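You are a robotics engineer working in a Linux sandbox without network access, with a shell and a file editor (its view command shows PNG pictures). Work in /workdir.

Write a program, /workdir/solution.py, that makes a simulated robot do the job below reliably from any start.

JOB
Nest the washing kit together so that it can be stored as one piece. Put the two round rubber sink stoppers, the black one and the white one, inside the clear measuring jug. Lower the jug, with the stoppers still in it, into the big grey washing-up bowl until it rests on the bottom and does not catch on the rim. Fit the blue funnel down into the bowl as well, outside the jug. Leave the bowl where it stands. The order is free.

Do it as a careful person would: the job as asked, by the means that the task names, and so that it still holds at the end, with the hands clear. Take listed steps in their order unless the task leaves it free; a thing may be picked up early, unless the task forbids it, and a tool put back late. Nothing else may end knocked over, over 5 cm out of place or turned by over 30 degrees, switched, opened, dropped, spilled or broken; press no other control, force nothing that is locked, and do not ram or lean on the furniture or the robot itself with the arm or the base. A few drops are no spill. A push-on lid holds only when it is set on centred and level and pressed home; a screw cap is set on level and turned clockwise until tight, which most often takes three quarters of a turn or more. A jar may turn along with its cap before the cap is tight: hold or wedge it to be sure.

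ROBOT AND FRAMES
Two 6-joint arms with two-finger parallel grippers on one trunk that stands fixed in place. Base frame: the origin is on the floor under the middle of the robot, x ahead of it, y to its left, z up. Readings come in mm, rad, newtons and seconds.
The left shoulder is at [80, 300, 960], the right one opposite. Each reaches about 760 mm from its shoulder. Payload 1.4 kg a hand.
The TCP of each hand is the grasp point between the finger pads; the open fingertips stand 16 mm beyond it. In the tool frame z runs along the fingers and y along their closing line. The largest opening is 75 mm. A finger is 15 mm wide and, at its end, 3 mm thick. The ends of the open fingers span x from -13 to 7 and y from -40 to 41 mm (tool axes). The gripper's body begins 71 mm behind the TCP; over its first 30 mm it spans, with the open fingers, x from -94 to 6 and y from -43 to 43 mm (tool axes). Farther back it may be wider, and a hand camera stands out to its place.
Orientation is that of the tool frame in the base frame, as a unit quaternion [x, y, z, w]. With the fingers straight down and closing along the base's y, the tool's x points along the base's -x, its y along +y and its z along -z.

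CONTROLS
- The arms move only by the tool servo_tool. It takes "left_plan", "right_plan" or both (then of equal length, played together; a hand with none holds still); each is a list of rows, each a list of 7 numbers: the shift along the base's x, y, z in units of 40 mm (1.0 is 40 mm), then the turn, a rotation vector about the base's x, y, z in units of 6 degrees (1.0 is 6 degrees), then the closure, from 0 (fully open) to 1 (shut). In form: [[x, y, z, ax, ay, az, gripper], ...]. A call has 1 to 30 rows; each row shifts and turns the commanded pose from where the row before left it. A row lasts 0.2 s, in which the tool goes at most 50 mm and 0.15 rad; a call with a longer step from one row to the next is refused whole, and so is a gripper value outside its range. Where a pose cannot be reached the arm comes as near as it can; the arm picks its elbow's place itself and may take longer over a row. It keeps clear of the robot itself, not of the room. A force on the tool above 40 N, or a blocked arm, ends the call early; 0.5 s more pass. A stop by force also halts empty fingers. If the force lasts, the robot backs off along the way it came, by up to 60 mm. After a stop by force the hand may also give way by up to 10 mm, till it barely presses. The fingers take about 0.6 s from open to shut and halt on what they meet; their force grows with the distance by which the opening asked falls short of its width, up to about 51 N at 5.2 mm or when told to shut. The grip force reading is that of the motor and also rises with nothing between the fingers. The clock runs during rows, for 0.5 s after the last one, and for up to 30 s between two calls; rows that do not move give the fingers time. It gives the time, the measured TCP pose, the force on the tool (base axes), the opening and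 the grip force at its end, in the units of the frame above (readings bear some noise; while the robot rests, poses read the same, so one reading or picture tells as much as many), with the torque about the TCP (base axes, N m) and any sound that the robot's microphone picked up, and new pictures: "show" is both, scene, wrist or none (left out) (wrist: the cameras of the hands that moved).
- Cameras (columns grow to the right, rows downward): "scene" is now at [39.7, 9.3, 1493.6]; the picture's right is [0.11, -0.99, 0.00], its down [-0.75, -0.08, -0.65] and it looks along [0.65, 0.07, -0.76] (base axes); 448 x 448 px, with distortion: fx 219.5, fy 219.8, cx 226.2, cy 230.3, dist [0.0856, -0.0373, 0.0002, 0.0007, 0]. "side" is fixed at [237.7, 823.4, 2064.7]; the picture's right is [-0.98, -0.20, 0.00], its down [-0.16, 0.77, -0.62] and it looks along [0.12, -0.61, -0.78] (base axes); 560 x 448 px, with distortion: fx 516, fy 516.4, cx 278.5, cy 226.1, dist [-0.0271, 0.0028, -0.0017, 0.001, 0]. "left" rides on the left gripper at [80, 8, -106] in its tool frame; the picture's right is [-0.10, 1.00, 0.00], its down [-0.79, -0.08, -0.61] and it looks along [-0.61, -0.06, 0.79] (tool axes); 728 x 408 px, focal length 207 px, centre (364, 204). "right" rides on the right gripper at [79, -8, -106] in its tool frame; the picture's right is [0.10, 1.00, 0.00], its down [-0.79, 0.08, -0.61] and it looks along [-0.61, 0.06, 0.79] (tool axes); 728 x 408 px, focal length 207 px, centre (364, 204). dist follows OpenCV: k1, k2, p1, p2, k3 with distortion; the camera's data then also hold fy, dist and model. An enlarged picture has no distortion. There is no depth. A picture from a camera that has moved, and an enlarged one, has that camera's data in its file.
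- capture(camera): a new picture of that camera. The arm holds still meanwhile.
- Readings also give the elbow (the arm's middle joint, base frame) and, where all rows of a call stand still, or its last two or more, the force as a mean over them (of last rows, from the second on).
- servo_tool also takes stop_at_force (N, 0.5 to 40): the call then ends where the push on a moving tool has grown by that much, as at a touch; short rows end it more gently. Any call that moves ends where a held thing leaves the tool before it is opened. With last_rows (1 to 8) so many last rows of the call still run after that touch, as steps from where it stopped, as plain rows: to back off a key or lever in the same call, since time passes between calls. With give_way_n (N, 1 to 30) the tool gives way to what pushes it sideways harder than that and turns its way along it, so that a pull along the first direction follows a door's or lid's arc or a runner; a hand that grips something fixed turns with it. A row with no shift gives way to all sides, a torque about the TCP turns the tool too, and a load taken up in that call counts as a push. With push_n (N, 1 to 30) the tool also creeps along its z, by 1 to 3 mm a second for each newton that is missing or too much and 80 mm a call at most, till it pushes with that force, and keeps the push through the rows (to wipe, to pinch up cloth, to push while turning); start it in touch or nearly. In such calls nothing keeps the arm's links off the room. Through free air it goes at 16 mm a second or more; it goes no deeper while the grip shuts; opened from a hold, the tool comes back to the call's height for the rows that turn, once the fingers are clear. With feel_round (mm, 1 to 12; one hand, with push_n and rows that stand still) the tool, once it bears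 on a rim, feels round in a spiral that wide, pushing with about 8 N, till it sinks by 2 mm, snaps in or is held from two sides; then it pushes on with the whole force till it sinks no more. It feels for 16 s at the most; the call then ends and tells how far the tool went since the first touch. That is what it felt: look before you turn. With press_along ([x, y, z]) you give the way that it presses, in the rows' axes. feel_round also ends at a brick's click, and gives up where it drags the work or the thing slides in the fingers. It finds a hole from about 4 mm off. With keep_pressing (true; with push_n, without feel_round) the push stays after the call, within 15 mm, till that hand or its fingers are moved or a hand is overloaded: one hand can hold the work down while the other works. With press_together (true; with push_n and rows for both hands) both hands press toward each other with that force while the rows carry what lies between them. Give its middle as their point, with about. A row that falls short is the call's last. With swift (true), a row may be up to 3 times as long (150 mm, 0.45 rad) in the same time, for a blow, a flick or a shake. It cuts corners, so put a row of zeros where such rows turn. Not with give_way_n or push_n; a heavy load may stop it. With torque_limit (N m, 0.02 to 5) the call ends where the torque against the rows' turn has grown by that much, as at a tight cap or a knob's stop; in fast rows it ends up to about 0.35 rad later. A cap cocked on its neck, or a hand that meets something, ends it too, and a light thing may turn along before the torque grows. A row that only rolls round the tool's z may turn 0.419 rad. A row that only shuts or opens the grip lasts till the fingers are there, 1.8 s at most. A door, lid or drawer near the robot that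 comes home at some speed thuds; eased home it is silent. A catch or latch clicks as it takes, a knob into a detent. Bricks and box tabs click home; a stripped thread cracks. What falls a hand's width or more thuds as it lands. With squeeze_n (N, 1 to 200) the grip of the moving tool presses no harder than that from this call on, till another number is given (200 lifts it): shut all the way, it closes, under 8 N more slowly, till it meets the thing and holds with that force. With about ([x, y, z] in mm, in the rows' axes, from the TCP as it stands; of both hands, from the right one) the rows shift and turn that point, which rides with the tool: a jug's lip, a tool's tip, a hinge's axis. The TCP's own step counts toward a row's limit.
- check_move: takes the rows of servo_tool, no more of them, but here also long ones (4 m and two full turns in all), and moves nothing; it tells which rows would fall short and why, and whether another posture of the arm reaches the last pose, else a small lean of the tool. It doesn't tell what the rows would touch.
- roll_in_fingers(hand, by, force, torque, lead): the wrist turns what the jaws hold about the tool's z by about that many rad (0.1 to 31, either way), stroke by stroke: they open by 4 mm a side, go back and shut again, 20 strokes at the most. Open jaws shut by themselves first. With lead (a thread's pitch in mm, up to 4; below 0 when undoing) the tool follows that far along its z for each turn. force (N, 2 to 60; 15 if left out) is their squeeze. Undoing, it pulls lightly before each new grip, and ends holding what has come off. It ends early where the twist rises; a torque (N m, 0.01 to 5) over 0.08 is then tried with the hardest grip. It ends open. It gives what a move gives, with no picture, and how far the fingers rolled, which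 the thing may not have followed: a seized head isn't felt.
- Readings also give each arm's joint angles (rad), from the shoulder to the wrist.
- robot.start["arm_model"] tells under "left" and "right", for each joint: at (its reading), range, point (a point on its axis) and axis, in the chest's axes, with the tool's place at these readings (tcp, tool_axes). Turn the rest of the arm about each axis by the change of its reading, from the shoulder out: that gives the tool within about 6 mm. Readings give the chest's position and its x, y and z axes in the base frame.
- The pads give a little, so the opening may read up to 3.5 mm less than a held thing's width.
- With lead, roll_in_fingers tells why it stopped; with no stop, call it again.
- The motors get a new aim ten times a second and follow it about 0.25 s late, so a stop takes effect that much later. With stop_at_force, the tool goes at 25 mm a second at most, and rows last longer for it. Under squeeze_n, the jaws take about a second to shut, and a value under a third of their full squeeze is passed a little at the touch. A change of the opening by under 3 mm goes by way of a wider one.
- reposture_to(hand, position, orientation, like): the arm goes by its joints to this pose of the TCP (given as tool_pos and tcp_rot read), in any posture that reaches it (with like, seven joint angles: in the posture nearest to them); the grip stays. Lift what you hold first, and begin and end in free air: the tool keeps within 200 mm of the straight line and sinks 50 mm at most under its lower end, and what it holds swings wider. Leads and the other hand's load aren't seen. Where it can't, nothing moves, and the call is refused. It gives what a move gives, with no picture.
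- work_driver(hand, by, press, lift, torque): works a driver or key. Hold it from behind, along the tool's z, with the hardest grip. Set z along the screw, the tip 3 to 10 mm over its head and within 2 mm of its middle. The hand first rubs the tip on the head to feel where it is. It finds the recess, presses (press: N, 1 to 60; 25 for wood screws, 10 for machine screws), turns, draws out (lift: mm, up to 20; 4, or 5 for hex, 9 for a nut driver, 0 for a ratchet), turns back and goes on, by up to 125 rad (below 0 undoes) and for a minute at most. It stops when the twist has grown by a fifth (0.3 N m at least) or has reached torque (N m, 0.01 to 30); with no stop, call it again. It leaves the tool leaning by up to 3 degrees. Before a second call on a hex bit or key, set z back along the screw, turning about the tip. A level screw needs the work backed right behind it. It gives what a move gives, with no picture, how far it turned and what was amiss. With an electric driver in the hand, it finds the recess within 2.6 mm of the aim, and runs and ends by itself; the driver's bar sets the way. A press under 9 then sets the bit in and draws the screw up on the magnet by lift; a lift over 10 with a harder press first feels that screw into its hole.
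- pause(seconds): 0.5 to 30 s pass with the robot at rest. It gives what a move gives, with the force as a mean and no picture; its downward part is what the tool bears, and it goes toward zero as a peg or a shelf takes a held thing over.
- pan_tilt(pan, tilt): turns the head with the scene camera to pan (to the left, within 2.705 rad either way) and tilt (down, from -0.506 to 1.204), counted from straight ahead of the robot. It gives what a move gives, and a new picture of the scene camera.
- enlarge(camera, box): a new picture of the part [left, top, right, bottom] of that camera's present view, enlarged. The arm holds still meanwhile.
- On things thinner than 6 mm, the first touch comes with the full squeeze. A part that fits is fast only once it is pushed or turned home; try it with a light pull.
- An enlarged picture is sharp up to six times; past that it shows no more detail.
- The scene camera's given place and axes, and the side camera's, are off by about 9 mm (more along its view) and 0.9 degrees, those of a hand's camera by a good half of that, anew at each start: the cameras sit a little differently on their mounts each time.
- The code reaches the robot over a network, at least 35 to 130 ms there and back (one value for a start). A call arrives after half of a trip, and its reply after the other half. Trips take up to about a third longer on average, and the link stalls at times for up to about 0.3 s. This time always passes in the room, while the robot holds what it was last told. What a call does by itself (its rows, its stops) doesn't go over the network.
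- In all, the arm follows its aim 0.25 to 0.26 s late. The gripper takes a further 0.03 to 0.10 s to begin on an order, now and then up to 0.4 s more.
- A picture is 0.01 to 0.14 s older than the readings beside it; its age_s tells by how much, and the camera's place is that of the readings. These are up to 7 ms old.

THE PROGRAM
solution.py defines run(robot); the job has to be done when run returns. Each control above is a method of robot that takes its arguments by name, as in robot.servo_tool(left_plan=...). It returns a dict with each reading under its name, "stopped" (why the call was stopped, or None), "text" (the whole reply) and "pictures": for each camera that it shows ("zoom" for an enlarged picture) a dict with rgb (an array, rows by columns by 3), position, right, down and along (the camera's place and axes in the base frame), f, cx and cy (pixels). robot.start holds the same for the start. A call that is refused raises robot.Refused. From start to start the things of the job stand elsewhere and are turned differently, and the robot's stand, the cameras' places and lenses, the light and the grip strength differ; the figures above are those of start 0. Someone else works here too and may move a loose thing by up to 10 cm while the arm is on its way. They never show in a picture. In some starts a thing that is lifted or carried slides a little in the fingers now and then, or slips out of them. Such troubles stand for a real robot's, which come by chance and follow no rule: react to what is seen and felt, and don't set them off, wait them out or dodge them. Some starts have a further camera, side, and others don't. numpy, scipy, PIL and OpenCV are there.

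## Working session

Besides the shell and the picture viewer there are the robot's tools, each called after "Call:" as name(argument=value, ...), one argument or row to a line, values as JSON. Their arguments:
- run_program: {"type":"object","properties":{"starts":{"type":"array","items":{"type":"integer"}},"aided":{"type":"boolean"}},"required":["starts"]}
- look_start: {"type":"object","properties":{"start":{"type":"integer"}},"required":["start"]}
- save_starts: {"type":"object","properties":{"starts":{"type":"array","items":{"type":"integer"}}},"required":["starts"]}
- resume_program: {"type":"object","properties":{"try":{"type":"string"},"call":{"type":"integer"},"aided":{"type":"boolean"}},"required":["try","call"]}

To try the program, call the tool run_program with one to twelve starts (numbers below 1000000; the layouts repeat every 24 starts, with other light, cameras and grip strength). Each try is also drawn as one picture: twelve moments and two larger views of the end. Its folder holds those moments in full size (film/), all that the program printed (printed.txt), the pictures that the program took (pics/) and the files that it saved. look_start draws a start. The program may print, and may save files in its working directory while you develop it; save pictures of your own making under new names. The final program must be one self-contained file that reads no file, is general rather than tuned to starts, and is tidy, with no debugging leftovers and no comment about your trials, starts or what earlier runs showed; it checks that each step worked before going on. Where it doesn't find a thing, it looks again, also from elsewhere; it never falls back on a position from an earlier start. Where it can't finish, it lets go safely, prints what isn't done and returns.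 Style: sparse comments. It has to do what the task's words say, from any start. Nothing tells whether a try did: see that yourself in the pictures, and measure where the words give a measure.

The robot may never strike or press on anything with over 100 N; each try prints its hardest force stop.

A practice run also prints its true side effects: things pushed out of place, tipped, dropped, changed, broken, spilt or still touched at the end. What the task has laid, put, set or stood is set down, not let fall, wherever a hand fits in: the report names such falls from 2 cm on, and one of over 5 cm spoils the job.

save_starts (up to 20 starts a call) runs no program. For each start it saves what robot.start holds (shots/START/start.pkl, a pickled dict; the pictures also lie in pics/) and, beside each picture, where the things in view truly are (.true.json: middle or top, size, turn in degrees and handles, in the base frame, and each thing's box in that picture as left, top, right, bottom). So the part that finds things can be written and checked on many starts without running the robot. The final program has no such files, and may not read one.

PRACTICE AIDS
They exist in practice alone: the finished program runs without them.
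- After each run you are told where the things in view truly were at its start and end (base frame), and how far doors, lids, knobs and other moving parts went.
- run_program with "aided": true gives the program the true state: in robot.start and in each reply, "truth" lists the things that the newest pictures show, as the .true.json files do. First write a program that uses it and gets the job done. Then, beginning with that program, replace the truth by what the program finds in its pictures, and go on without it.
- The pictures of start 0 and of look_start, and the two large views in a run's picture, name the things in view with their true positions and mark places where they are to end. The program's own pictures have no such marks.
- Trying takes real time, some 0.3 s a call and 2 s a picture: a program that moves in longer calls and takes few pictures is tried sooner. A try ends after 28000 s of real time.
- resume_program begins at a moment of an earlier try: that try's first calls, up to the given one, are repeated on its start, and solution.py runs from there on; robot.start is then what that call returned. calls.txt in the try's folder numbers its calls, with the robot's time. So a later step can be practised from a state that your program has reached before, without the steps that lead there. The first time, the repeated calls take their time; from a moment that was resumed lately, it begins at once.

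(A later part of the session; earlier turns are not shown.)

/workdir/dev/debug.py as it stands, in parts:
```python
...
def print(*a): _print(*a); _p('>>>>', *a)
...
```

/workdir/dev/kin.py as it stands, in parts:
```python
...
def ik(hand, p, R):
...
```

View /workdir/dev/v.png

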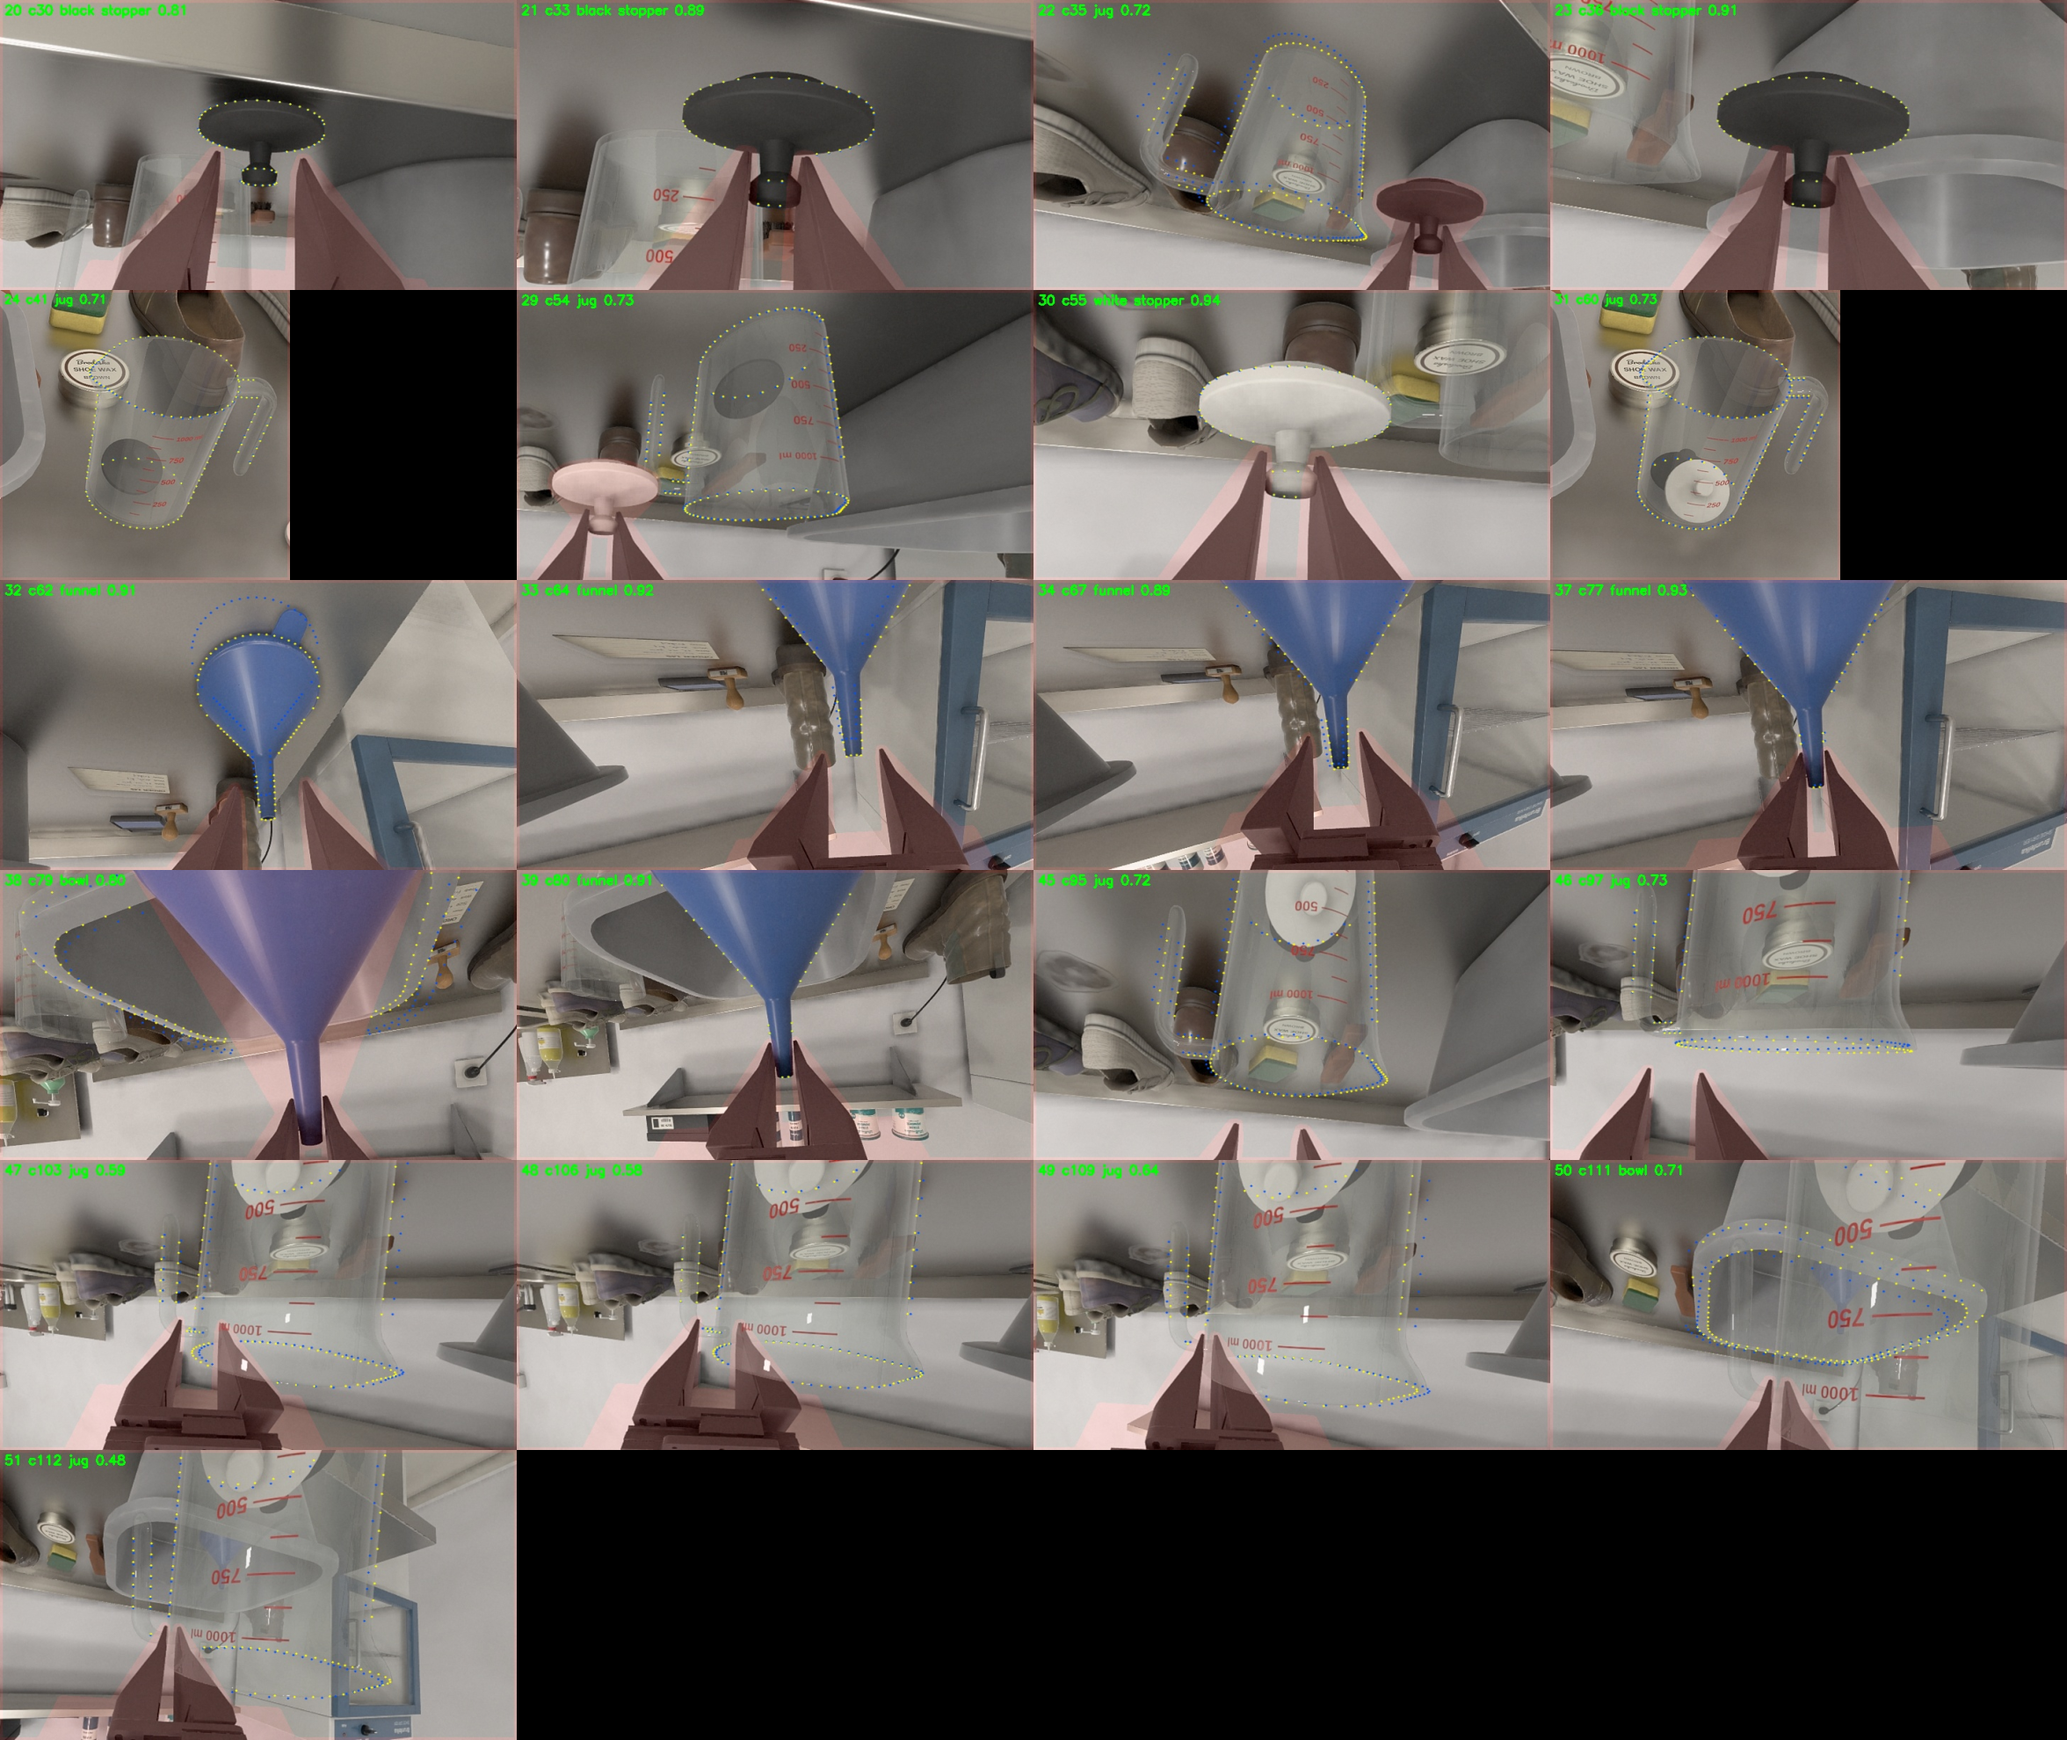

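Call:
run_program(
  starts=[0,4,5,12,14,19],
  aided=true,
)

```text
start 0: the program ran to its end; ended at 181 s after 108 calls; force stops 0; side effects: none; picture: runs/009_start0/film.png
truly, at the start (base frame, mm): black sink stopper middle [434.0, -195.0, 876.0], turned -34.0 degrees; measuring jug middle [550.0, -265.0, 930.0], turned -90.0 degrees; white sink stopper middle [439.0, -343.0, 876.0], turned -167.0 degrees; washing up bowl middle [550.0, 50.0, 933.0], turned -90.0 degrees; funnel middle [473.0, 368.0, 920.0], turned -36.0 degrees; order card middle [710.0, 270.0, 858.0], turned -97.0 degrees; left cupboard door middle [429.0, 317.0, 475.0], turned to 0.0 degrees (shut 0.0, open 95.0); brown wax tin's lid middle [720.0, -230.0, 878.0], turned -90.0 degrees; brown wax tin middle [720.0, -230.0, 869.0], turned -90.0 degrees; top drawer middle [597.0, -557.0, 705.0], slid to 0.0 (shut 0.0, open 440.0); rubber stamp middle [830.0, 320.0, 897.0], turned -73.0 degrees; left brown ankle boot middle [820.0, 450.0, 951.0], turned 0.0 degrees
truly, at the end (base frame, mm): black sink stopper middle [506.0, 19.0, 884.0], turned -34.0 degrees; measuring jug middle [493.0, 8.0, 934.0], turned -99.0 degrees; white sink stopper middle [467.0, 18.0, 895.0], turned -141.0 degrees; washing up bowl middle [550.0, 50.0, 933.0], turned -90.0 degrees; funnel middle [595.0, 109.0, 924.0], turned -43.0 degrees
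truly, parts that move: left cupboard door turns from 0 (shut) to 95 (open) degrees: 0 at the start, 0 to 0 on the way, 0 at the end; top drawer slides from 0 (shut) to 440 (open) mm: 0 at the start, 0 to 0 on the way, 0 at the end; right cupboard door turns from 0 (shut) to 95 (open) degrees: 0 at the start, 0 to 0 on the way, 0 at the end; second drawer slides from 0 (shut) to 440 (open) mm: 0 at the start, 0 to 0 on the way, 0 at the end
cpu 40

start 4: the program ran to its end; ended at 212 s after 118 calls; force stops 0; side effects: none; picture: runs/009_start4/film.png
truly, at the start (base frame, mm): black sink stopper middle [532.0, -202.0, 876.0], turned 147.0 degrees; measuring jug middle [665.0, -316.0, 930.0], turned -86.0 degrees; white sink stopper middle [535.0, -431.0, 876.0], turned 127.0 degrees; washing up bowl middle [656.0, 79.0, 933.0], turned 177.0 degrees; funnel middle [624.0, 391.0, 920.0], turned -133.0 degrees; order card middle [810.0, 270.0, 858.0], turned -97.0 degrees; brown wax tin's lid middle [820.0, -230.0, 878.0], turned -90.0 degrees; brown wax tin middle [820.0, -230.0, 869.0], turned -90.0 degrees; left cupboard door middle [529.0, 317.0, 475.0], turned to 0.0 degrees (shut 0.0, open 95.0); top drawer middle [697.0, -557.0, 705.0], slid to 0.0 (shut 0.0, open 440.0)
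truly, at the end (base frame, mm): black sink stopper middle [579.0, 34.0, 884.0], turned -137.0 degrees; measuring jug middle [596.0, 29.0, 934.0], turned -17.0 degrees; white sink stopper middle [596.0, 59.0, 904.0], turned -174.0 degrees; washing up bowl middle [656.0, 79.0, 933.0], turned 177.0 degrees; funnel middle [715.0, 119.0, 924.0], turned -163.0 degrees
truly, parts that move: left cupboard door turns from 0 (shut) to 95 (open) degrees: 0 at the start, 0 to 0 on the way, 0 at the end; top drawer slides from 0 (shut) to 440 (open) mm: 0 at the start, 0 to 0 on the way, 0 at the end; right cupboard door turns from 0 (shut) to 95 (open) degrees: 0 at the start, 0 to 0 on the way, 0 at the end; second drawer slides from 0 (shut) to 440 (open) mm: 0 at the start, 0 to 0 on the way, 0 at the end
cpu 41

start 5: the program ran to its end; ended at 174 s after 102 calls; force stops 0; side effects: basin tipped; funnel on the floor; basin on the floor; basin was pushed out of place; basin was dropped, not set down; picture: runs/009_start5/film.png
truly, at the start (base frame, mm): black sink stopper middle [579.0, -215.0, 876.0], turned 6.0 degrees; measuring jug middle [727.0, -262.0, 930.0], turned 112.0 degrees; white sink stopper middle [560.0, -314.0, 876.0], turned -27.0 degrees; washing up bowl middle [700.0, 50.0, 933.0], turned -90.0 degrees; funnel middle [620.0, 408.0, 920.0], turned 137.0 degrees; left cupboard door middle [579.0, 317.0, 475.0], turned to 0.0 degrees (shut 0.0, open 95.0)
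truly, at the end (base frame, mm): black sink stopper middle [735.0, -282.0, 880.0], turned 3.0 degrees; measuring jug middle [725.0, -266.0, 930.0], turned 114.0 degrees; white sink stopper middle [761.0, -277.0, 907.0], turned -52.0 degrees; washing up bowl middle [415.0, 1037.0, 157.0], turned 125.0 degrees; funnel middle [91.0, 341.0, 25.0], turned 29.0 degrees
truly, parts that move: left cupboard door turns from 0 (shut) to 95 (open) degrees: 0 at the start, 0 to 0 on the way, 0 at the end; top drawer slides from 0 (shut) to 440 (open) mm: 0 at the start, 0 to 0 on the way, 0 at the end; right cupboard door turns from 0 (shut) to 95 (open) degrees: 0 at the start, 0 to 0 on the way, 0 at the end
Trying again: the white stopper is no longer where it was.
Trying again: the left arm fell short.
Traceback (most recent call last):
  File "solution.py", line 1155, in run
    try: _run(_Spy(robot))
         ~~~~^^^^^^^^^^^^^
  File "solution.py", line 1082, in run
    Job(robot).work()
    ~~~~~~~~~~~~~~~^^
  File "solution.py", line 1078, in work
    self.eyes.locate(JUG if name in self.world.in_jug else name)
    ~~~~~~~~~~~~~~~~^^^^^^^^^^^^^^^^^^^^^^^^^^^^^^^^^^^^^^^^^^^^
  File "solution.py", line 957, in locate
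    raise Setback(f"the {name} is not to be seen")
<run_path>.Setback: the funnel is not to be seen

cpu 39

start 12: the program ran to its end; ended at 207 s after 125 calls; force stops 0; side effects: none; picture: runs/009_start12/film.png
truly, at the start (base frame, mm): black sink stopper middle [409.0, -111.0, 876.0], turned 173.0 degrees; measuring jug middle [564.0, -124.0, 930.0], turned -11.0 degrees; white sink stopper middle [477.0, -351.0, 876.0], turned 12.0 degrees; washing up bowl middle [550.0, 150.0, 933.0], turned -90.0 degrees; funnel middle [449.0, 448.0, 920.0], turned -86.0 degrees; top drawer middle [597.0, -457.0, 705.0], slid to 0.0 (shut 0.0, open 440.0); brown wax tin's lid middle [720.0, -130.0, 878.0], turned -90.0 degrees; brown wax tin middle [720.0, -130.0, 869.0], turned -90.0 degrees; order card middle [710.0, 370.0, 858.0], turned -97.0 degrees; left brown Gresparo loafer middle [830.0, -255.0, 900.0], turned 0.0 degrees; second drawer middle [597.0, -457.0, 534.0], slid to 0.0 (shut 0.0, open 440.0); left cupboard door middle [429.0, 417.0, 475.0], turned to 0.0 degrees (shut 0.0, open 95.0)
truly, at the end (base frame, mm): black sink stopper middle [522.0, 86.0, 884.0], turned -167.0 degrees; measuring jug middle [520.0, 81.0, 934.0], turned -9.0 degrees; white sink stopper middle [486.0, 66.0, 893.0], turned 86.0 degrees; washing up bowl middle [550.0, 150.0, 933.0], turned -90.0 degrees; funnel middle [589.0, 203.0, 924.0], turned -101.0 degrees
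truly, parts that move: top drawer slides from 0 (shut) to 440 (open) mm: 0 at the start, 0 to 0 on the way, 0 at the end; second drawer slides from 0 (shut) to 440 (open) mm: 0 at the start, 0 to 0 on the way, 0 at the end; left cupboard door turns from 0 (shut) to 95 (open) degrees: 0 at the start, 0 to 0 on the way, 0 at the end; right cupboard door turns from 0 (shut) to 95 (open) degrees: 0 at the start, 0 to 0 on the way, 0 at the end
cpu 42

start 14: the program ran to its end; ended at 205 s after 125 calls; force stops 0; side effects: none; picture: runs/009_start14/film.png
truly, at the start (base frame, mm): black sink stopper middle [526.0, -254.0, 876.0], turned -13.0 degrees; measuring jug middle [663.0, -335.0, 930.0], turned 98.0 degrees; white sink stopper middle [520.0, -449.0, 876.0], turned -121.0 degrees; washing up bowl middle [650.0, 0.0, 933.0], turned -90.0 degrees; funnel middle [541.0, 309.0, 920.0], turned 20.0 degrees; order card middle [810.0, 220.0, 858.0], turned -97.0 degrees; brown wax tin's lid middle [820.0, -280.0, 878.0], turned -90.0 degrees; brown wax tin middle [820.0, -280.0, 869.0], turned -90.0 degrees; left cupboard door middle [529.0, 267.0, 475.0], turned to 0.0 degrees (shut 0.0, open 95.0)
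truly, at the end (base frame, mm): black sink stopper middle [608.0, -68.0, 884.0], turned -32.0 degrees; measuring jug middle [603.0, -52.0, 934.0], turned 90.0 degrees; white sink stopper middle [634.0, -67.0, 912.0], turned -113.0 degrees; washing up bowl middle [650.0, 0.0, 933.0], turned -90.0 degrees; funnel middle [688.0, 42.0, 924.0], turned 16.0 degrees
truly, parts that move: left cupboard door turns from 0 (shut) to 95 (open) degrees: 0 at the start, 0 to 0 on the way, 0 at the end; top drawer slides from 0 (shut) to 440 (open) mm: 0 at the start, 0 to 0 on the way, 0 at the end; right cupboard door turns from 0 (shut) to 95 (open) degrees: 0 at the start, 0 to 0 on the way, 0 at the end; second drawer slides from 0 (shut) to 440 (open) mm: 0 at the start, 0 to 0 on the way, 0 at the end
cpu 43

start 19: the program ran to its end; ended at 211 s after 124 calls; force stops 0; side effects: basin was pushed out of place; picture: runs/009_start19/film.png
truly, at the start (base frame, mm): black sink stopper middle [534.0, -284.0, 876.0], turned 32.0 degrees; measuring jug middle [650.0, -315.0, 930.0], turned -90.0 degrees; white sink stopper middle [520.0, -435.0, 876.0], turned 159.0 degrees; washing up bowl middle [624.0, 27.0, 933.0], turned -1.0 degrees; funnel middle [552.0, 306.0, 920.0], turned -119.0 degrees; order card middle [810.0, 220.0, 858.0], turned -97.0 degrees; left cupboard door middle [529.0, 267.0, 475.0], turned to 0.0 degrees (shut 0.0, open 95.0)
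truly, at the end (base frame, mm): black sink stopper middle [523.0, -18.0, 884.0], turned 56.0 degrees; measuring jug middle [523.0, -17.0, 934.0], turned -40.0 degrees; white sink stopper middle [507.0, 22.0, 900.0], turned 91.0 degrees; washing up bowl middle [598.0, -17.0, 933.0], turned 9.0 degrees; funnel middle [624.0, 26.0, 924.0], turned -113.0 degrees
truly, parts that move: left cupboard door turns from 0 (shut) to 95 (open) degrees: 0 at the start, 0 to 0 on the way, 0 at the end; top drawer slides from 0 (shut) to 440 (open) mm: 0 at the start, 0 to 0 on the way, 0 at the end; right cupboard door turns from 0 (shut) to 95 (open) degrees: 0 at the start, 0 to 0 on the way, 0 at the end; second drawer slides from 0 (shut) to 440 (open) mm: 0 at the start, 0 to 0 on the way, 0 at the end
Trying again: the left arm fell short.
Trying again: the right arm fell short.
cpu 54
```

```bash
cd /workdir; grep -B8 -A6 '!!' runs/009_start5/trace.txt | cut -c1-330; echo; grep -B5 -A5 '!!' runs/009_start19/trace.txt | cut -c1-330
```

```text
[ 87 145.1]   settle off [-1.3 -0.2 -2.  -0.   0.2 -0.2] lead [ 1.5  0.3 14.4] [-0.2, -0.5, -2.3]
[ 88 145.1] #40 grip funnel True q 0.91 vis 0.43 [-11.4  -3.1  20.9  -5.9 -16.6  -4.5] w 14.3 est [649.6 399.3 889.9] 17 true [625.3 401.2 884.    0. ]
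[ 89 150.3]   follow left [ 447.3  133.7 1116.1  -58.3   37.     0. ] off [-0.1  2.3  2.4 -0.6 -0.5  0.4] [-4.1, 0.3, -3.8]
[ 90 150.3] #41 sight left bowl 0 True q 0.84 vis 0.75 inn [22.1 13.4 -5.4  2.5 -2.   3.2] err [ 3.   4.8 -0.2] eye [  1.5   1.5 -20.8   1.3   5.2  -4.4]
[ 91 150.3] #42 grip funnel True q 0.94 vis 0.40 [ 4.4  0.8 -7.9  1.5  4.2  1.5] w 14.3 est [ 412.6  175.5 1027. ] 20 true [421.4 169.1 997.   32. ]
[ 92 158.3]   follow left [648.6  99.3 995.8 -15.4  58.3   0.7] off [11.4 -2.9 13.6 -1.1 -3.6 -0.2] [6.8, -2.3, 1.5]
[ 93 160.4]   follow left [648.6  99.3 967.8 -15.4  58.3   0.7] off [ 8.5 -3.8 35.3 -1.6 -5.2 -0.3] [3.8, -1.8, 7.0]
[ 95 162.4]   settle off [ 8.1 -3.8 31.  -1.7 -4.9 -0.4] lead [-13.    5.9 -50.3] [-4.8, 0.9, 5.2]
[ 96 164.2]    !! None {'left hand out of reach, approached as far as the arm can': "row 1 (row 1: the arm can't take that pose from this posture; short by 0.0 mm and 0.157 rad)"}
[ 96 164.2] >>>> Trying again: the left arm fell short.
[ 97 165.4]   fingers 40.0 40.2 0.2
[ 98 171.8]    !! None {'heard': 'thud, thud'}
[ 98 171.8]   follow left [ 230.  480. 1050.   46.   35.    0.] off [-12.4   6.8 -58.3   0.2  -0.2  -0.1] [0.8, -1.4, -1.8]
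[ 99 171.8] #43 sight scene funnel 0 False q 0.00 vis 1.00 inn [0. 0. 0. 0. 0. 0.] err [594.4  87.4 926.2] eye [-7.9 -5.8  4.4 -0.4  0.1  0.4]
[102 171.8] >>>> Traceback (most recent call last):
  File "solution.py", line 1155, in run
    try: _run(_Spy(robot))
         ~~~~^^^^^^^^^^^^^

[ 85 133.8] #37 sight left bowl 0 True q 0.82 vis 0.51 inn [ 0.2 -1.1 -5.  -0.   0.8  2. ] err [ 1.1  2.  -0.1] eye [ 2.9  2.  -8.3 -1.4  3.1 -0.5]
[ 86 133.8] #38 grip funnel True q 0.91 vis 0.46 [-0.4  1.6 12.1  0.2 -3.9  1.5] w 14.4 est [ 495.2  128.4 1042.5] 5 true [ 498.4  125.7 1035.     6. ]
[ 87 139.4]   follow left [ 660.6   74.2 1005.9  -15.9   52.4   -0.6] off [-2.2 -2.9  3.7  0.   0.1 -0.6] [-8.2, 1.7, -1.9]
[ 88 141.4]   follow left [660.6  74.2 977.9 -15.9  52.4  -0.6] off [ 2.  -3.5  7.1 -0.5 -0.8 -0.4] [6.7, -3.3, 2.1]
[ 90 143.4]   settle off [ 0.1 -1.1  3.8 -0.4 -0.7 -0. ] lead [ -3.    6.5 -14.6] [-8.4, 3.0, -1.5]
[ 91 144.8]    !! None {'left hand out of reach, approached as far as the arm can': "row 1 (row 1: the arm can't take that pose from this posture; short by 0.0 mm and 0.052 rad)"}
[ 91 144.8] >>>> Trying again: the left arm fell short.
[ 92 145.8]   fingers 40.0 40.6 0.1
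[ 93 152.9]   follow left [ 230.  480. 1050.   46.   35.    0.] off [ -2.3   7.4 -16.9   0.1  -0.    0.2] [-0.2, -1.8, -1.8]
[ 94 152.9] #39 sight scene funnel 0 False q 0.00 vis 1.00 inn [0. 0. 0. 0. 0. 0.] err [-100.   241.6   -3.9] eye [-5.2 -4.4  5.3 -0.1  0.2 -0.4]
[ 98 152.9] #43 sight scene funnel 20 True q 0.89 vis 1.00 inn [-4.  -0.4 -2.2  0.  -0.4  0.7] err [ 2.4  1.4 -0. ] eye [-5.1 -4.5  5.9 -0.1  0.2 -0.4]
--
[111 181.4] #48 sight right bowl 0 True q 0.77 vis 0.93 inn [-5.1  7.5 -5.7  0.8  1.   0.4] err [ 3.  -1.  -0.1] eye [ 1.2 -2.8 -1.9  1.4  0.3 -0.5]
[112 181.4] #49 grip jug True q 0.52 vis 0.55 [-1.6  2.8 16.1 -6.8 -4.3 -1. ] w 2.9 est [ 370.8  -51.1 1021.8] 8 true [ 372.4  -56.7 1006.     6. ]
[113 188.3]   follow right [ 524.3   73.2 1022.7   38.6   47.4   -8.7] off [ -7.1  -2.8 -12.3  -0.9   2.4   0.3] [-5.8, -4.8, -4.9]
[114 190.3]   follow right [524.3  73.2 994.7  38.6  47.4  -8.7] off [-1.5 -0.4 14.5  0.9 -0.9 -0.4] [3.1, 2.2, 6.3]
[116 192.3]   settle off [-0.4 -0.2 11.1  0.7 -0.7 -0.1] lead [  1.9   1.  -31.1] [-2.0, -1.2, 6.1]
[117 194.1]    !! None {'right hand out of reach, approached as far as the arm can': "row 1 (row 1: the arm can't take that pose from this posture; short by 0.0 mm and 0.052 rad)"}
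[117 194.1] >>>> Trying again: the right arm fell short.
[118 195.3]   fingers 32.0 32.0 0.0
[119 202.3]   follow right [ 230. -480. 1050.  -46.   35.    0.] off [  1.2   1.5 -35.7   0.4   0.3  -0. ] [-0.1, 1.4, -3.0]
[120 202.3] #50 sight scene jug 0 False q 0.14 vis 1.00 inn [ 6.7  1.6  3.7 -1.   1.7 -4.5] err [ 142.  -292.2   -3.9] eye [-5.2 -4.1  6.  -0.1  0.2 -0.4]
[124 202.3] #54 sight scene jug 20 True q 0.68 vis 0.50 inn [ 0.9  2.  -5.5  0.5  0.5  0.3] err [ 3.4  2.1 -0.1] eye [-5.7 -3.9  6.5 -0.1  0.3 -0.4]
```

View /workdir/runs/009_start5/film.png

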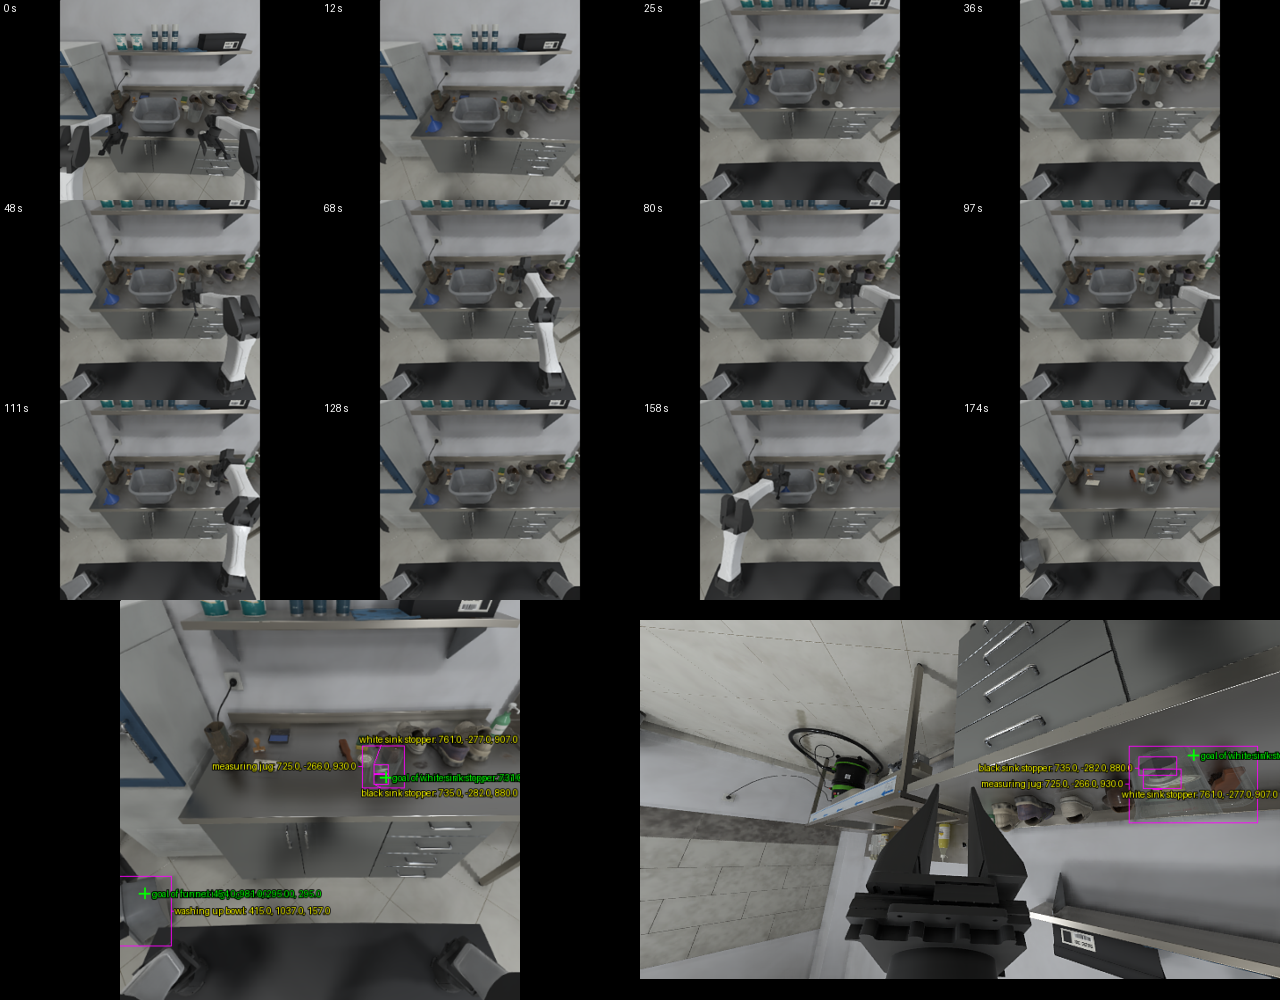

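```bash
cd /workdir/dev; grep -h "stopped in" ../runs/004_start0/printed.txt | cut -c100-600; cat > ta.py <<'E'
import pickle,glob,numpy as np,cv2
from kin import ik; from mont import mont
np.set_printoptions(precision=1,suppress=True,linewidth=220)
ims=[]
for d in sorted(glob.glob('../runs/009_*')):
    I,L,M,O=pickle.load(open(d+'/log.pkl','rb'))
    for h in ('left','right'):
        S=[m for m in M if m[0]==h]; rows=[]; prev=None
        for hand,load,aims,read,q,f in S:
            qa=ik(h,aims[:,:3,3],aims[:,:3,:3])[0]; qr=ik(h,read[:3,3],read[:3,:3])[0]
            if prev is not None:
                seq=np.vstack([prev[0],qa]); st=prev[1].copy(); band=np.array([5,10,8,12,6,8])*1e-3
                for a,b in zip(seq,seq[1:]): st=np.clip(st+b-a,-band,band)
                rows.append(np.r_[st/band,(qa[-1]-qr)*1e3,load=='jug',len(aims),qa[-1][2]])
            prev=(qa[-1],qa[-1]-qr)
        R=np.array(rows); ok=R[:,12]==0; out=''
        for j in range(6):
            p=R[ok&(R[:,j]>.99),6+j]; n=R[ok&(R[:,j]<-.99),6+j]
            out+=' | J%d +%5.1f(%4.1f) %5.1f(%4.1f)'%(j+1,np.median(p) if len(p) else 0,p.std() if len(p) else 0,np.median(n) if len(n) else 0,n.std() if len(n) else 0)
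        print(d[-7:],h[0],out)
        if h=='right' and d.endswith(('t4',)):
            for r in R: print('     ',r[:6],r[6:12],r[12:])
E
python ta.py
```

```text
 stopped in row 3 (right hand): the force on the tool changed by as much as was asked; the commanded pose now lies on the row's line, as far along as the tool got [] {}
_start0 l  | J1 +  3.7( 0.4)  -6.5( 1.8) | J2 +  6.9( 1.1)  -4.2( 3.3) | J3 + 10.2( 6.9)  -3.6( 6.7) | J4 +  6.4( 6.9)  -9.7( 3.1) | J5 +  2.2( 0.0)  -3.8( 3.5) | J6 +  2.5( 0.0)  -4.0( 1.8)
_start0 r  | J1 +  4.7( 1.3)  -2.2( 2.4) | J2 +  6.2( 5.0) -14.3( 4.5) | J3 +  9.0( 3.7)  -1.6( 7.0) | J4 + -0.4( 5.2) -10.7( 5.0) | J5 +  7.2( 3.1)  -5.1( 3.4) | J6 +  9.6( 2.5)  -4.4( 1.7)
start12 l  | J1 +  3.4( 2.3)  -1.6( 1.4) | J2 + 10.3( 4.7)   1.1( 1.5) | J3 +  7.6( 9.6) -10.6(12.5) | J4 +  6.4(14.0) -10.4(13.0) | J5 +  4.0( 2.8)  -7.5( 3.5) | J6 +  4.3( 2.3)  -3.8( 3.4)
start12 r  | J1 +  2.8( 1.7)  -3.5( 3.8) | J2 +  9.2( 4.9) -15.8( 5.0) | J3 +  2.9(10.2) -11.5( 8.4) | J4 + 12.4( 6.3)  -3.4( 6.0) | J5 +  6.2( 1.4)  -0.1( 4.0) | J6 +  5.0( 1.5)  -5.1( 2.8)
start14 l  | J1 +  3.7( 1.2)  -7.0( 0.0) | J2 +  8.9( 3.3) -10.6( 2.9) | J3 + 12.9( 4.0)  -9.9( 3.4) | J4 +  9.6(24.1)  -3.9( 7.5) | J5 +  4.2( 0.7)  -5.2( 3.1) | J6 +  7.2( 2.6)  -6.9( 1.2)
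start14 r  | J1 +  2.3( 1.4)  -3.6( 2.6) | J2 +  9.1( 3.9) -17.5( 5.5) | J3 + 14.0( 5.3)  -1.8( 8.3) | J4 +  0.1( 5.2) -11.9( 4.8) | J5 +  2.7( 2.3)  -4.4( 2.8) | J6 +  6.3( 2.8)  -3.9( 2.9)
start19 l  | J1 +  4.6( 1.0)  -4.7(17.2) | J2 +  9.0( 5.2) -11.7( 3.0) | J3 +  7.3( 7.0) -13.5(27.5) | J4 + 12.5(24.7)  -7.4( 4.6) | J5 +  6.4( 5.4)  -2.9( 8.4) | J6 +  2.1( 1.3)  -3.1(10.9)
start19 r  | J1 +  4.8( 2.6)  -5.0( 4.5) | J2 + 10.9( 8.4)  -8.3( 4.7) | J3 +  5.9( 4.5) -10.2(38.9) | J4 +  2.7(10.5)  -8.0( 4.5) | J5 +  0.6( 5.1)  -7.0( 3.6) | J6 +  8.1( 3.6)  -4.5( 3.8)
_start4 l  | J1 +  3.5( 0.6)  -3.1( 1.2) | J2 +  7.7( 4.8) -19.0( 5.8) | J3 + 12.5( 7.3)  -4.5( 6.8) | J4 +  8.5(18.3) -12.5( 9.5) | J5 +  8.3( 2.1)  -4.2( 2.7) | J6 +  6.9( 0.2)  -3.6( 2.4)
_start4 r  | J1 +  4.5( 1.4)  -3.6( 2.4) | J2 + 10.3( 3.5) -16.6( 6.0) | J3 +  6.3( 2.2)  -5.6( 4.4) | J4 +  1.9( 4.2)  -8.0( 2.9) | J5 +  4.3( 2.9)  -6.0( 3.1) | J6 +  3.0( 1.8)  -5.4( 2.5)
      [ 1.  1. -1. -1. -1. -1.] [ 2.2  9.7 -6.  -8.2 -6.  -9.4] [ 0.  22.   1.7]
      [-0.8  1.  -1.   1.  -1.  -0.7] [-1.5  8.  -4.   0.7 -5.3 -4.4] [0.  6.  1.6]
      [ 0.2  1.   1.  -1.   1.   1. ] [ 2.1 10.   7.2 -8.1  6.7  6.9] [0.  7.  1.7]
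      [ 0.8  1.   1.  -1.   1.   1. ] [ 2.2  7.3  4.9 -6.3 -0.5  2.5] [0.  2.  1.7]
      [ 0.5  0.5  0.5 -0.5 -1.  -0.1] [ 0.4  5.   2.3 -3.5 -5.  -1.3] [0.  2.  1.7]
      [-0.2  0.3 -0.  -0.1 -1.  -0.6] [-0.   2.2  2.5 -2.1 -0.3 -2.7] [0.  2.  1.7]
      [-0.1 -0.1  0.3 -0.   0.6 -0.5] [ 0.6 -0.4  2.3 -0.4  3.7 -5.2] [0.  2.  1.7]
      [ 0.1 -0.   0.3 -0.   0.6 -0.7] [-0.2  0.7 -0.5  2.6 -0.8 -4.6] [0.  2.  1.7]
      [ 0. -1. -1.  1.  0. -0.] [  1.8 -17.2  -4.7  -2.7   4.2   1.8] [0.  7.  1.6]
      [ 0.7 -1.  -1.  -0.4  1.   0.4] [  2.  -14.9  -5.6  -3.5   4.3   1.8] [0.  2.  1.6]
      [ 1.   1.  -1.   1.   0.2 -0.2] [  6.3   9.9 -11.    4.4   4.6  -1.6] [0.  9.  0.7]
      [-0.8  1.  -0.8 -1.   0.1 -0.1] [-4.5 14.4 -4.2 -7.4 -0.2  1.8] [ 0.  22.   0.7]
      [-1.   1.  -1.  -1.  -0.1  0.4] [-4.6  7.7 -0.7 -9.9 -0.8  3.3] [0.  2.  0.7]
      [-0.9  0.8 -0.1 -0.8 -0.1  0.4] [-4.6 10.  -5.1 -5.9  1.8  4.4] [0.  2.  0.7]
      [-0.1 -0.7 -1.   1.   0.3  0.3] [-1.4 -7.2  5.8 -2.2 -1.3  1.1] [0.  5.  0.7]
      [-1. -1.  1.  1. -1. -1.] [ 2.3 -8.6  6.3  6.9  1.2 -1.2] [ 0. 25.  2.]
      [ 1.  1. -1. -1. -1. -1.] [  6.1   7.9  -4.8 -11.7  -2.   -6.1] [ 0.  17.   1.7]
      [ 0.6  1.  -1.   1.  -0.5 -1. ] [ 3.1  8.9 -6.6  2.4 -2.8 -5.4] [0.  6.  1.6]
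      [ 0.7  1.   1.  -1.   0.1 -0.6] [ 4.  10.5  7.7 -8.   1.3 -4.8] [0.  7.  1.6]
      [ 1.   1.   1.  -1.   0.4 -1. ] [ 4.5  7.4  7.2 -5.2  0.2 -9.3] [0.  2.  1.6]
      [ 0.9  0.7  0.9 -0.4  0.  -1. ] [ 5.2  8.1  5.4 -2.1  3.9 -5.7] [0.  2.  1.6]
      [-0. -1. -1.  1.  0. -0.] [  1.4 -20.5  -0.8  -4.1  -0.2   0.4] [0.  7.  1.5]
      [ 0.5 -1.  -0.3 -0.6 -0.1  0.1] [  3.  -19.9   1.   -5.9   0.   -0.1] [0.  2.  1.5]
      [ 1.  1. -1.  1.  1.  1.] [ 3.8 10.4 -9.4  1.4  1.4  2.3] [ 0.  15.   0.8]
      [-0.9  1.  -0.8 -1.  -0.9 -1. ] [ -1.1  18.6 -15.6  -0.4  -1.9  -1.9] [ 0.  23.   0.7]
      [-0.4  1.  -1.   0.  -0.6 -0.4] [ -3.9  12.2 -10.8  -0.9  -6.7  -4.1] [0.  2.  0.7]
      [-0.8  1.  -1.  -0.1 -1.  -0.5] [ -4.5  14.3 -13.1  -2.5  -7.   -4.6] [0.  2.  0.7]
      [-0.7 -0.7 -1.   1.  -0.8 -0.4] [-0.7 -3.7 -2.1  0.3 -1.5 -1.7] [0.  5.  0.7]
      [-1. -1.  1.  1. -1. -1.] [-2.  -1.6  3.6 12.  -6.1 -3.4] [ 0. 25.  2.]
      [ 1.  1. -1.  1. -1. -1.] [ 1.8 11.  -3.7  3.8 -7.  -5.3] [ 0.  20.   0.7]
      [ 1.  1. -1. -1.  1.  1.] [ 3.5 14.8 -6.6 -8.8  7.   3.6] [0.  9.  0.8]
      [-1.  1.  1. -1. -1. -1.] [-3.4 14.6  0.9 -3.9 -5.  -0.8] [0.  7.  0.9]
      [-1.   1.   0.  -0.6 -1.  -0.2] [ -4.4  10.3   4.4  -7.6 -10.4  -2.9] [0.  2.  0.9]
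      [-0.9  1.   0.5 -0.6 -1.  -0.4] [-0.6 12.8 -2.8 12.8 -6.   7.1] [0.  2.  0.9]
      [ 0.  1. -1.  1.  0.  0.] [ -0.4  -4.1  -7.5 -29.2   6.4  -6.9] [1.  7.  0.8]
      [-0.2 -0.6 -1.  -1.   1.  -1. ] [  0.4  -8.7  -4.1 -34.2  15.2 -13.3] [1.  2.  0.8]
      [ 1.  1. -1.  1. -1. -1.] [  7.2  -3.3 -14.  -23.    4.4 -10.1] [ 1.  21.   0.8]
      [ 1.   1.  -0.8  0.1  1.   1. ] [  1.9   3.3 -26.  -23.    8.4  -4.2] [ 1.  23.   0.7]
      [ 0.4 -1.   1.  -1.   1.  -0.5] [ 1.5 -1.8 12.4 -2.  -0.1 -0.9] [1.  7.  0.9]
      [ 0.3 -0.2  1.  -0.2 -0.  -0.1] [ 2.4 -1.9 12.4 -1.6 -0.3 -2.1] [1.  2.  0.9]
      [ 1.  -1.   1.   1.   0.5  0. ] [  4.5 -16.    8.2   2.4   2.8  -0.1] [0.  7.  0.9]
      [ 1.  -1.   1.   0.4  0.9 -0. ] [  4.5 -17.4   5.    0.9   2.2   1.7] [0.  2.  0.9]
      [-1.   1.  -1.   0.9 -1.  -1. ] [-3.8  2.2 -6.9  2.4 -8.3 -3.8] [ 0. 30.  2.]
_start5 l  | J1 +  6.3( 1.9)   0.2(38.6) | J2 + 15.6(12.4) -14.5( 3.4) | J3 + 18.2( 8.7) -18.7(103.9) | J4 + 14.1(66.7)  21.0(30.1) | J5 +  6.4( 0.0)   2.9(21.5) | J6 +  8.0( 2.0)  -2.8(29.3)
_start5 r  | J1 +  2.7( 1.5)  -2.3( 2.3) | J2 + 10.2( 3.5) -18.1( 5.6) | J3 +  8.8( 7.1)  -9.5( 9.4) | J4 +  4.4( 5.8)  -7.0( 5.4) | J5 +  6.1( 1.8)  -4.5( 1.6) | J6 +  4.1( 2.0)  -5.4( 2.0)
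```

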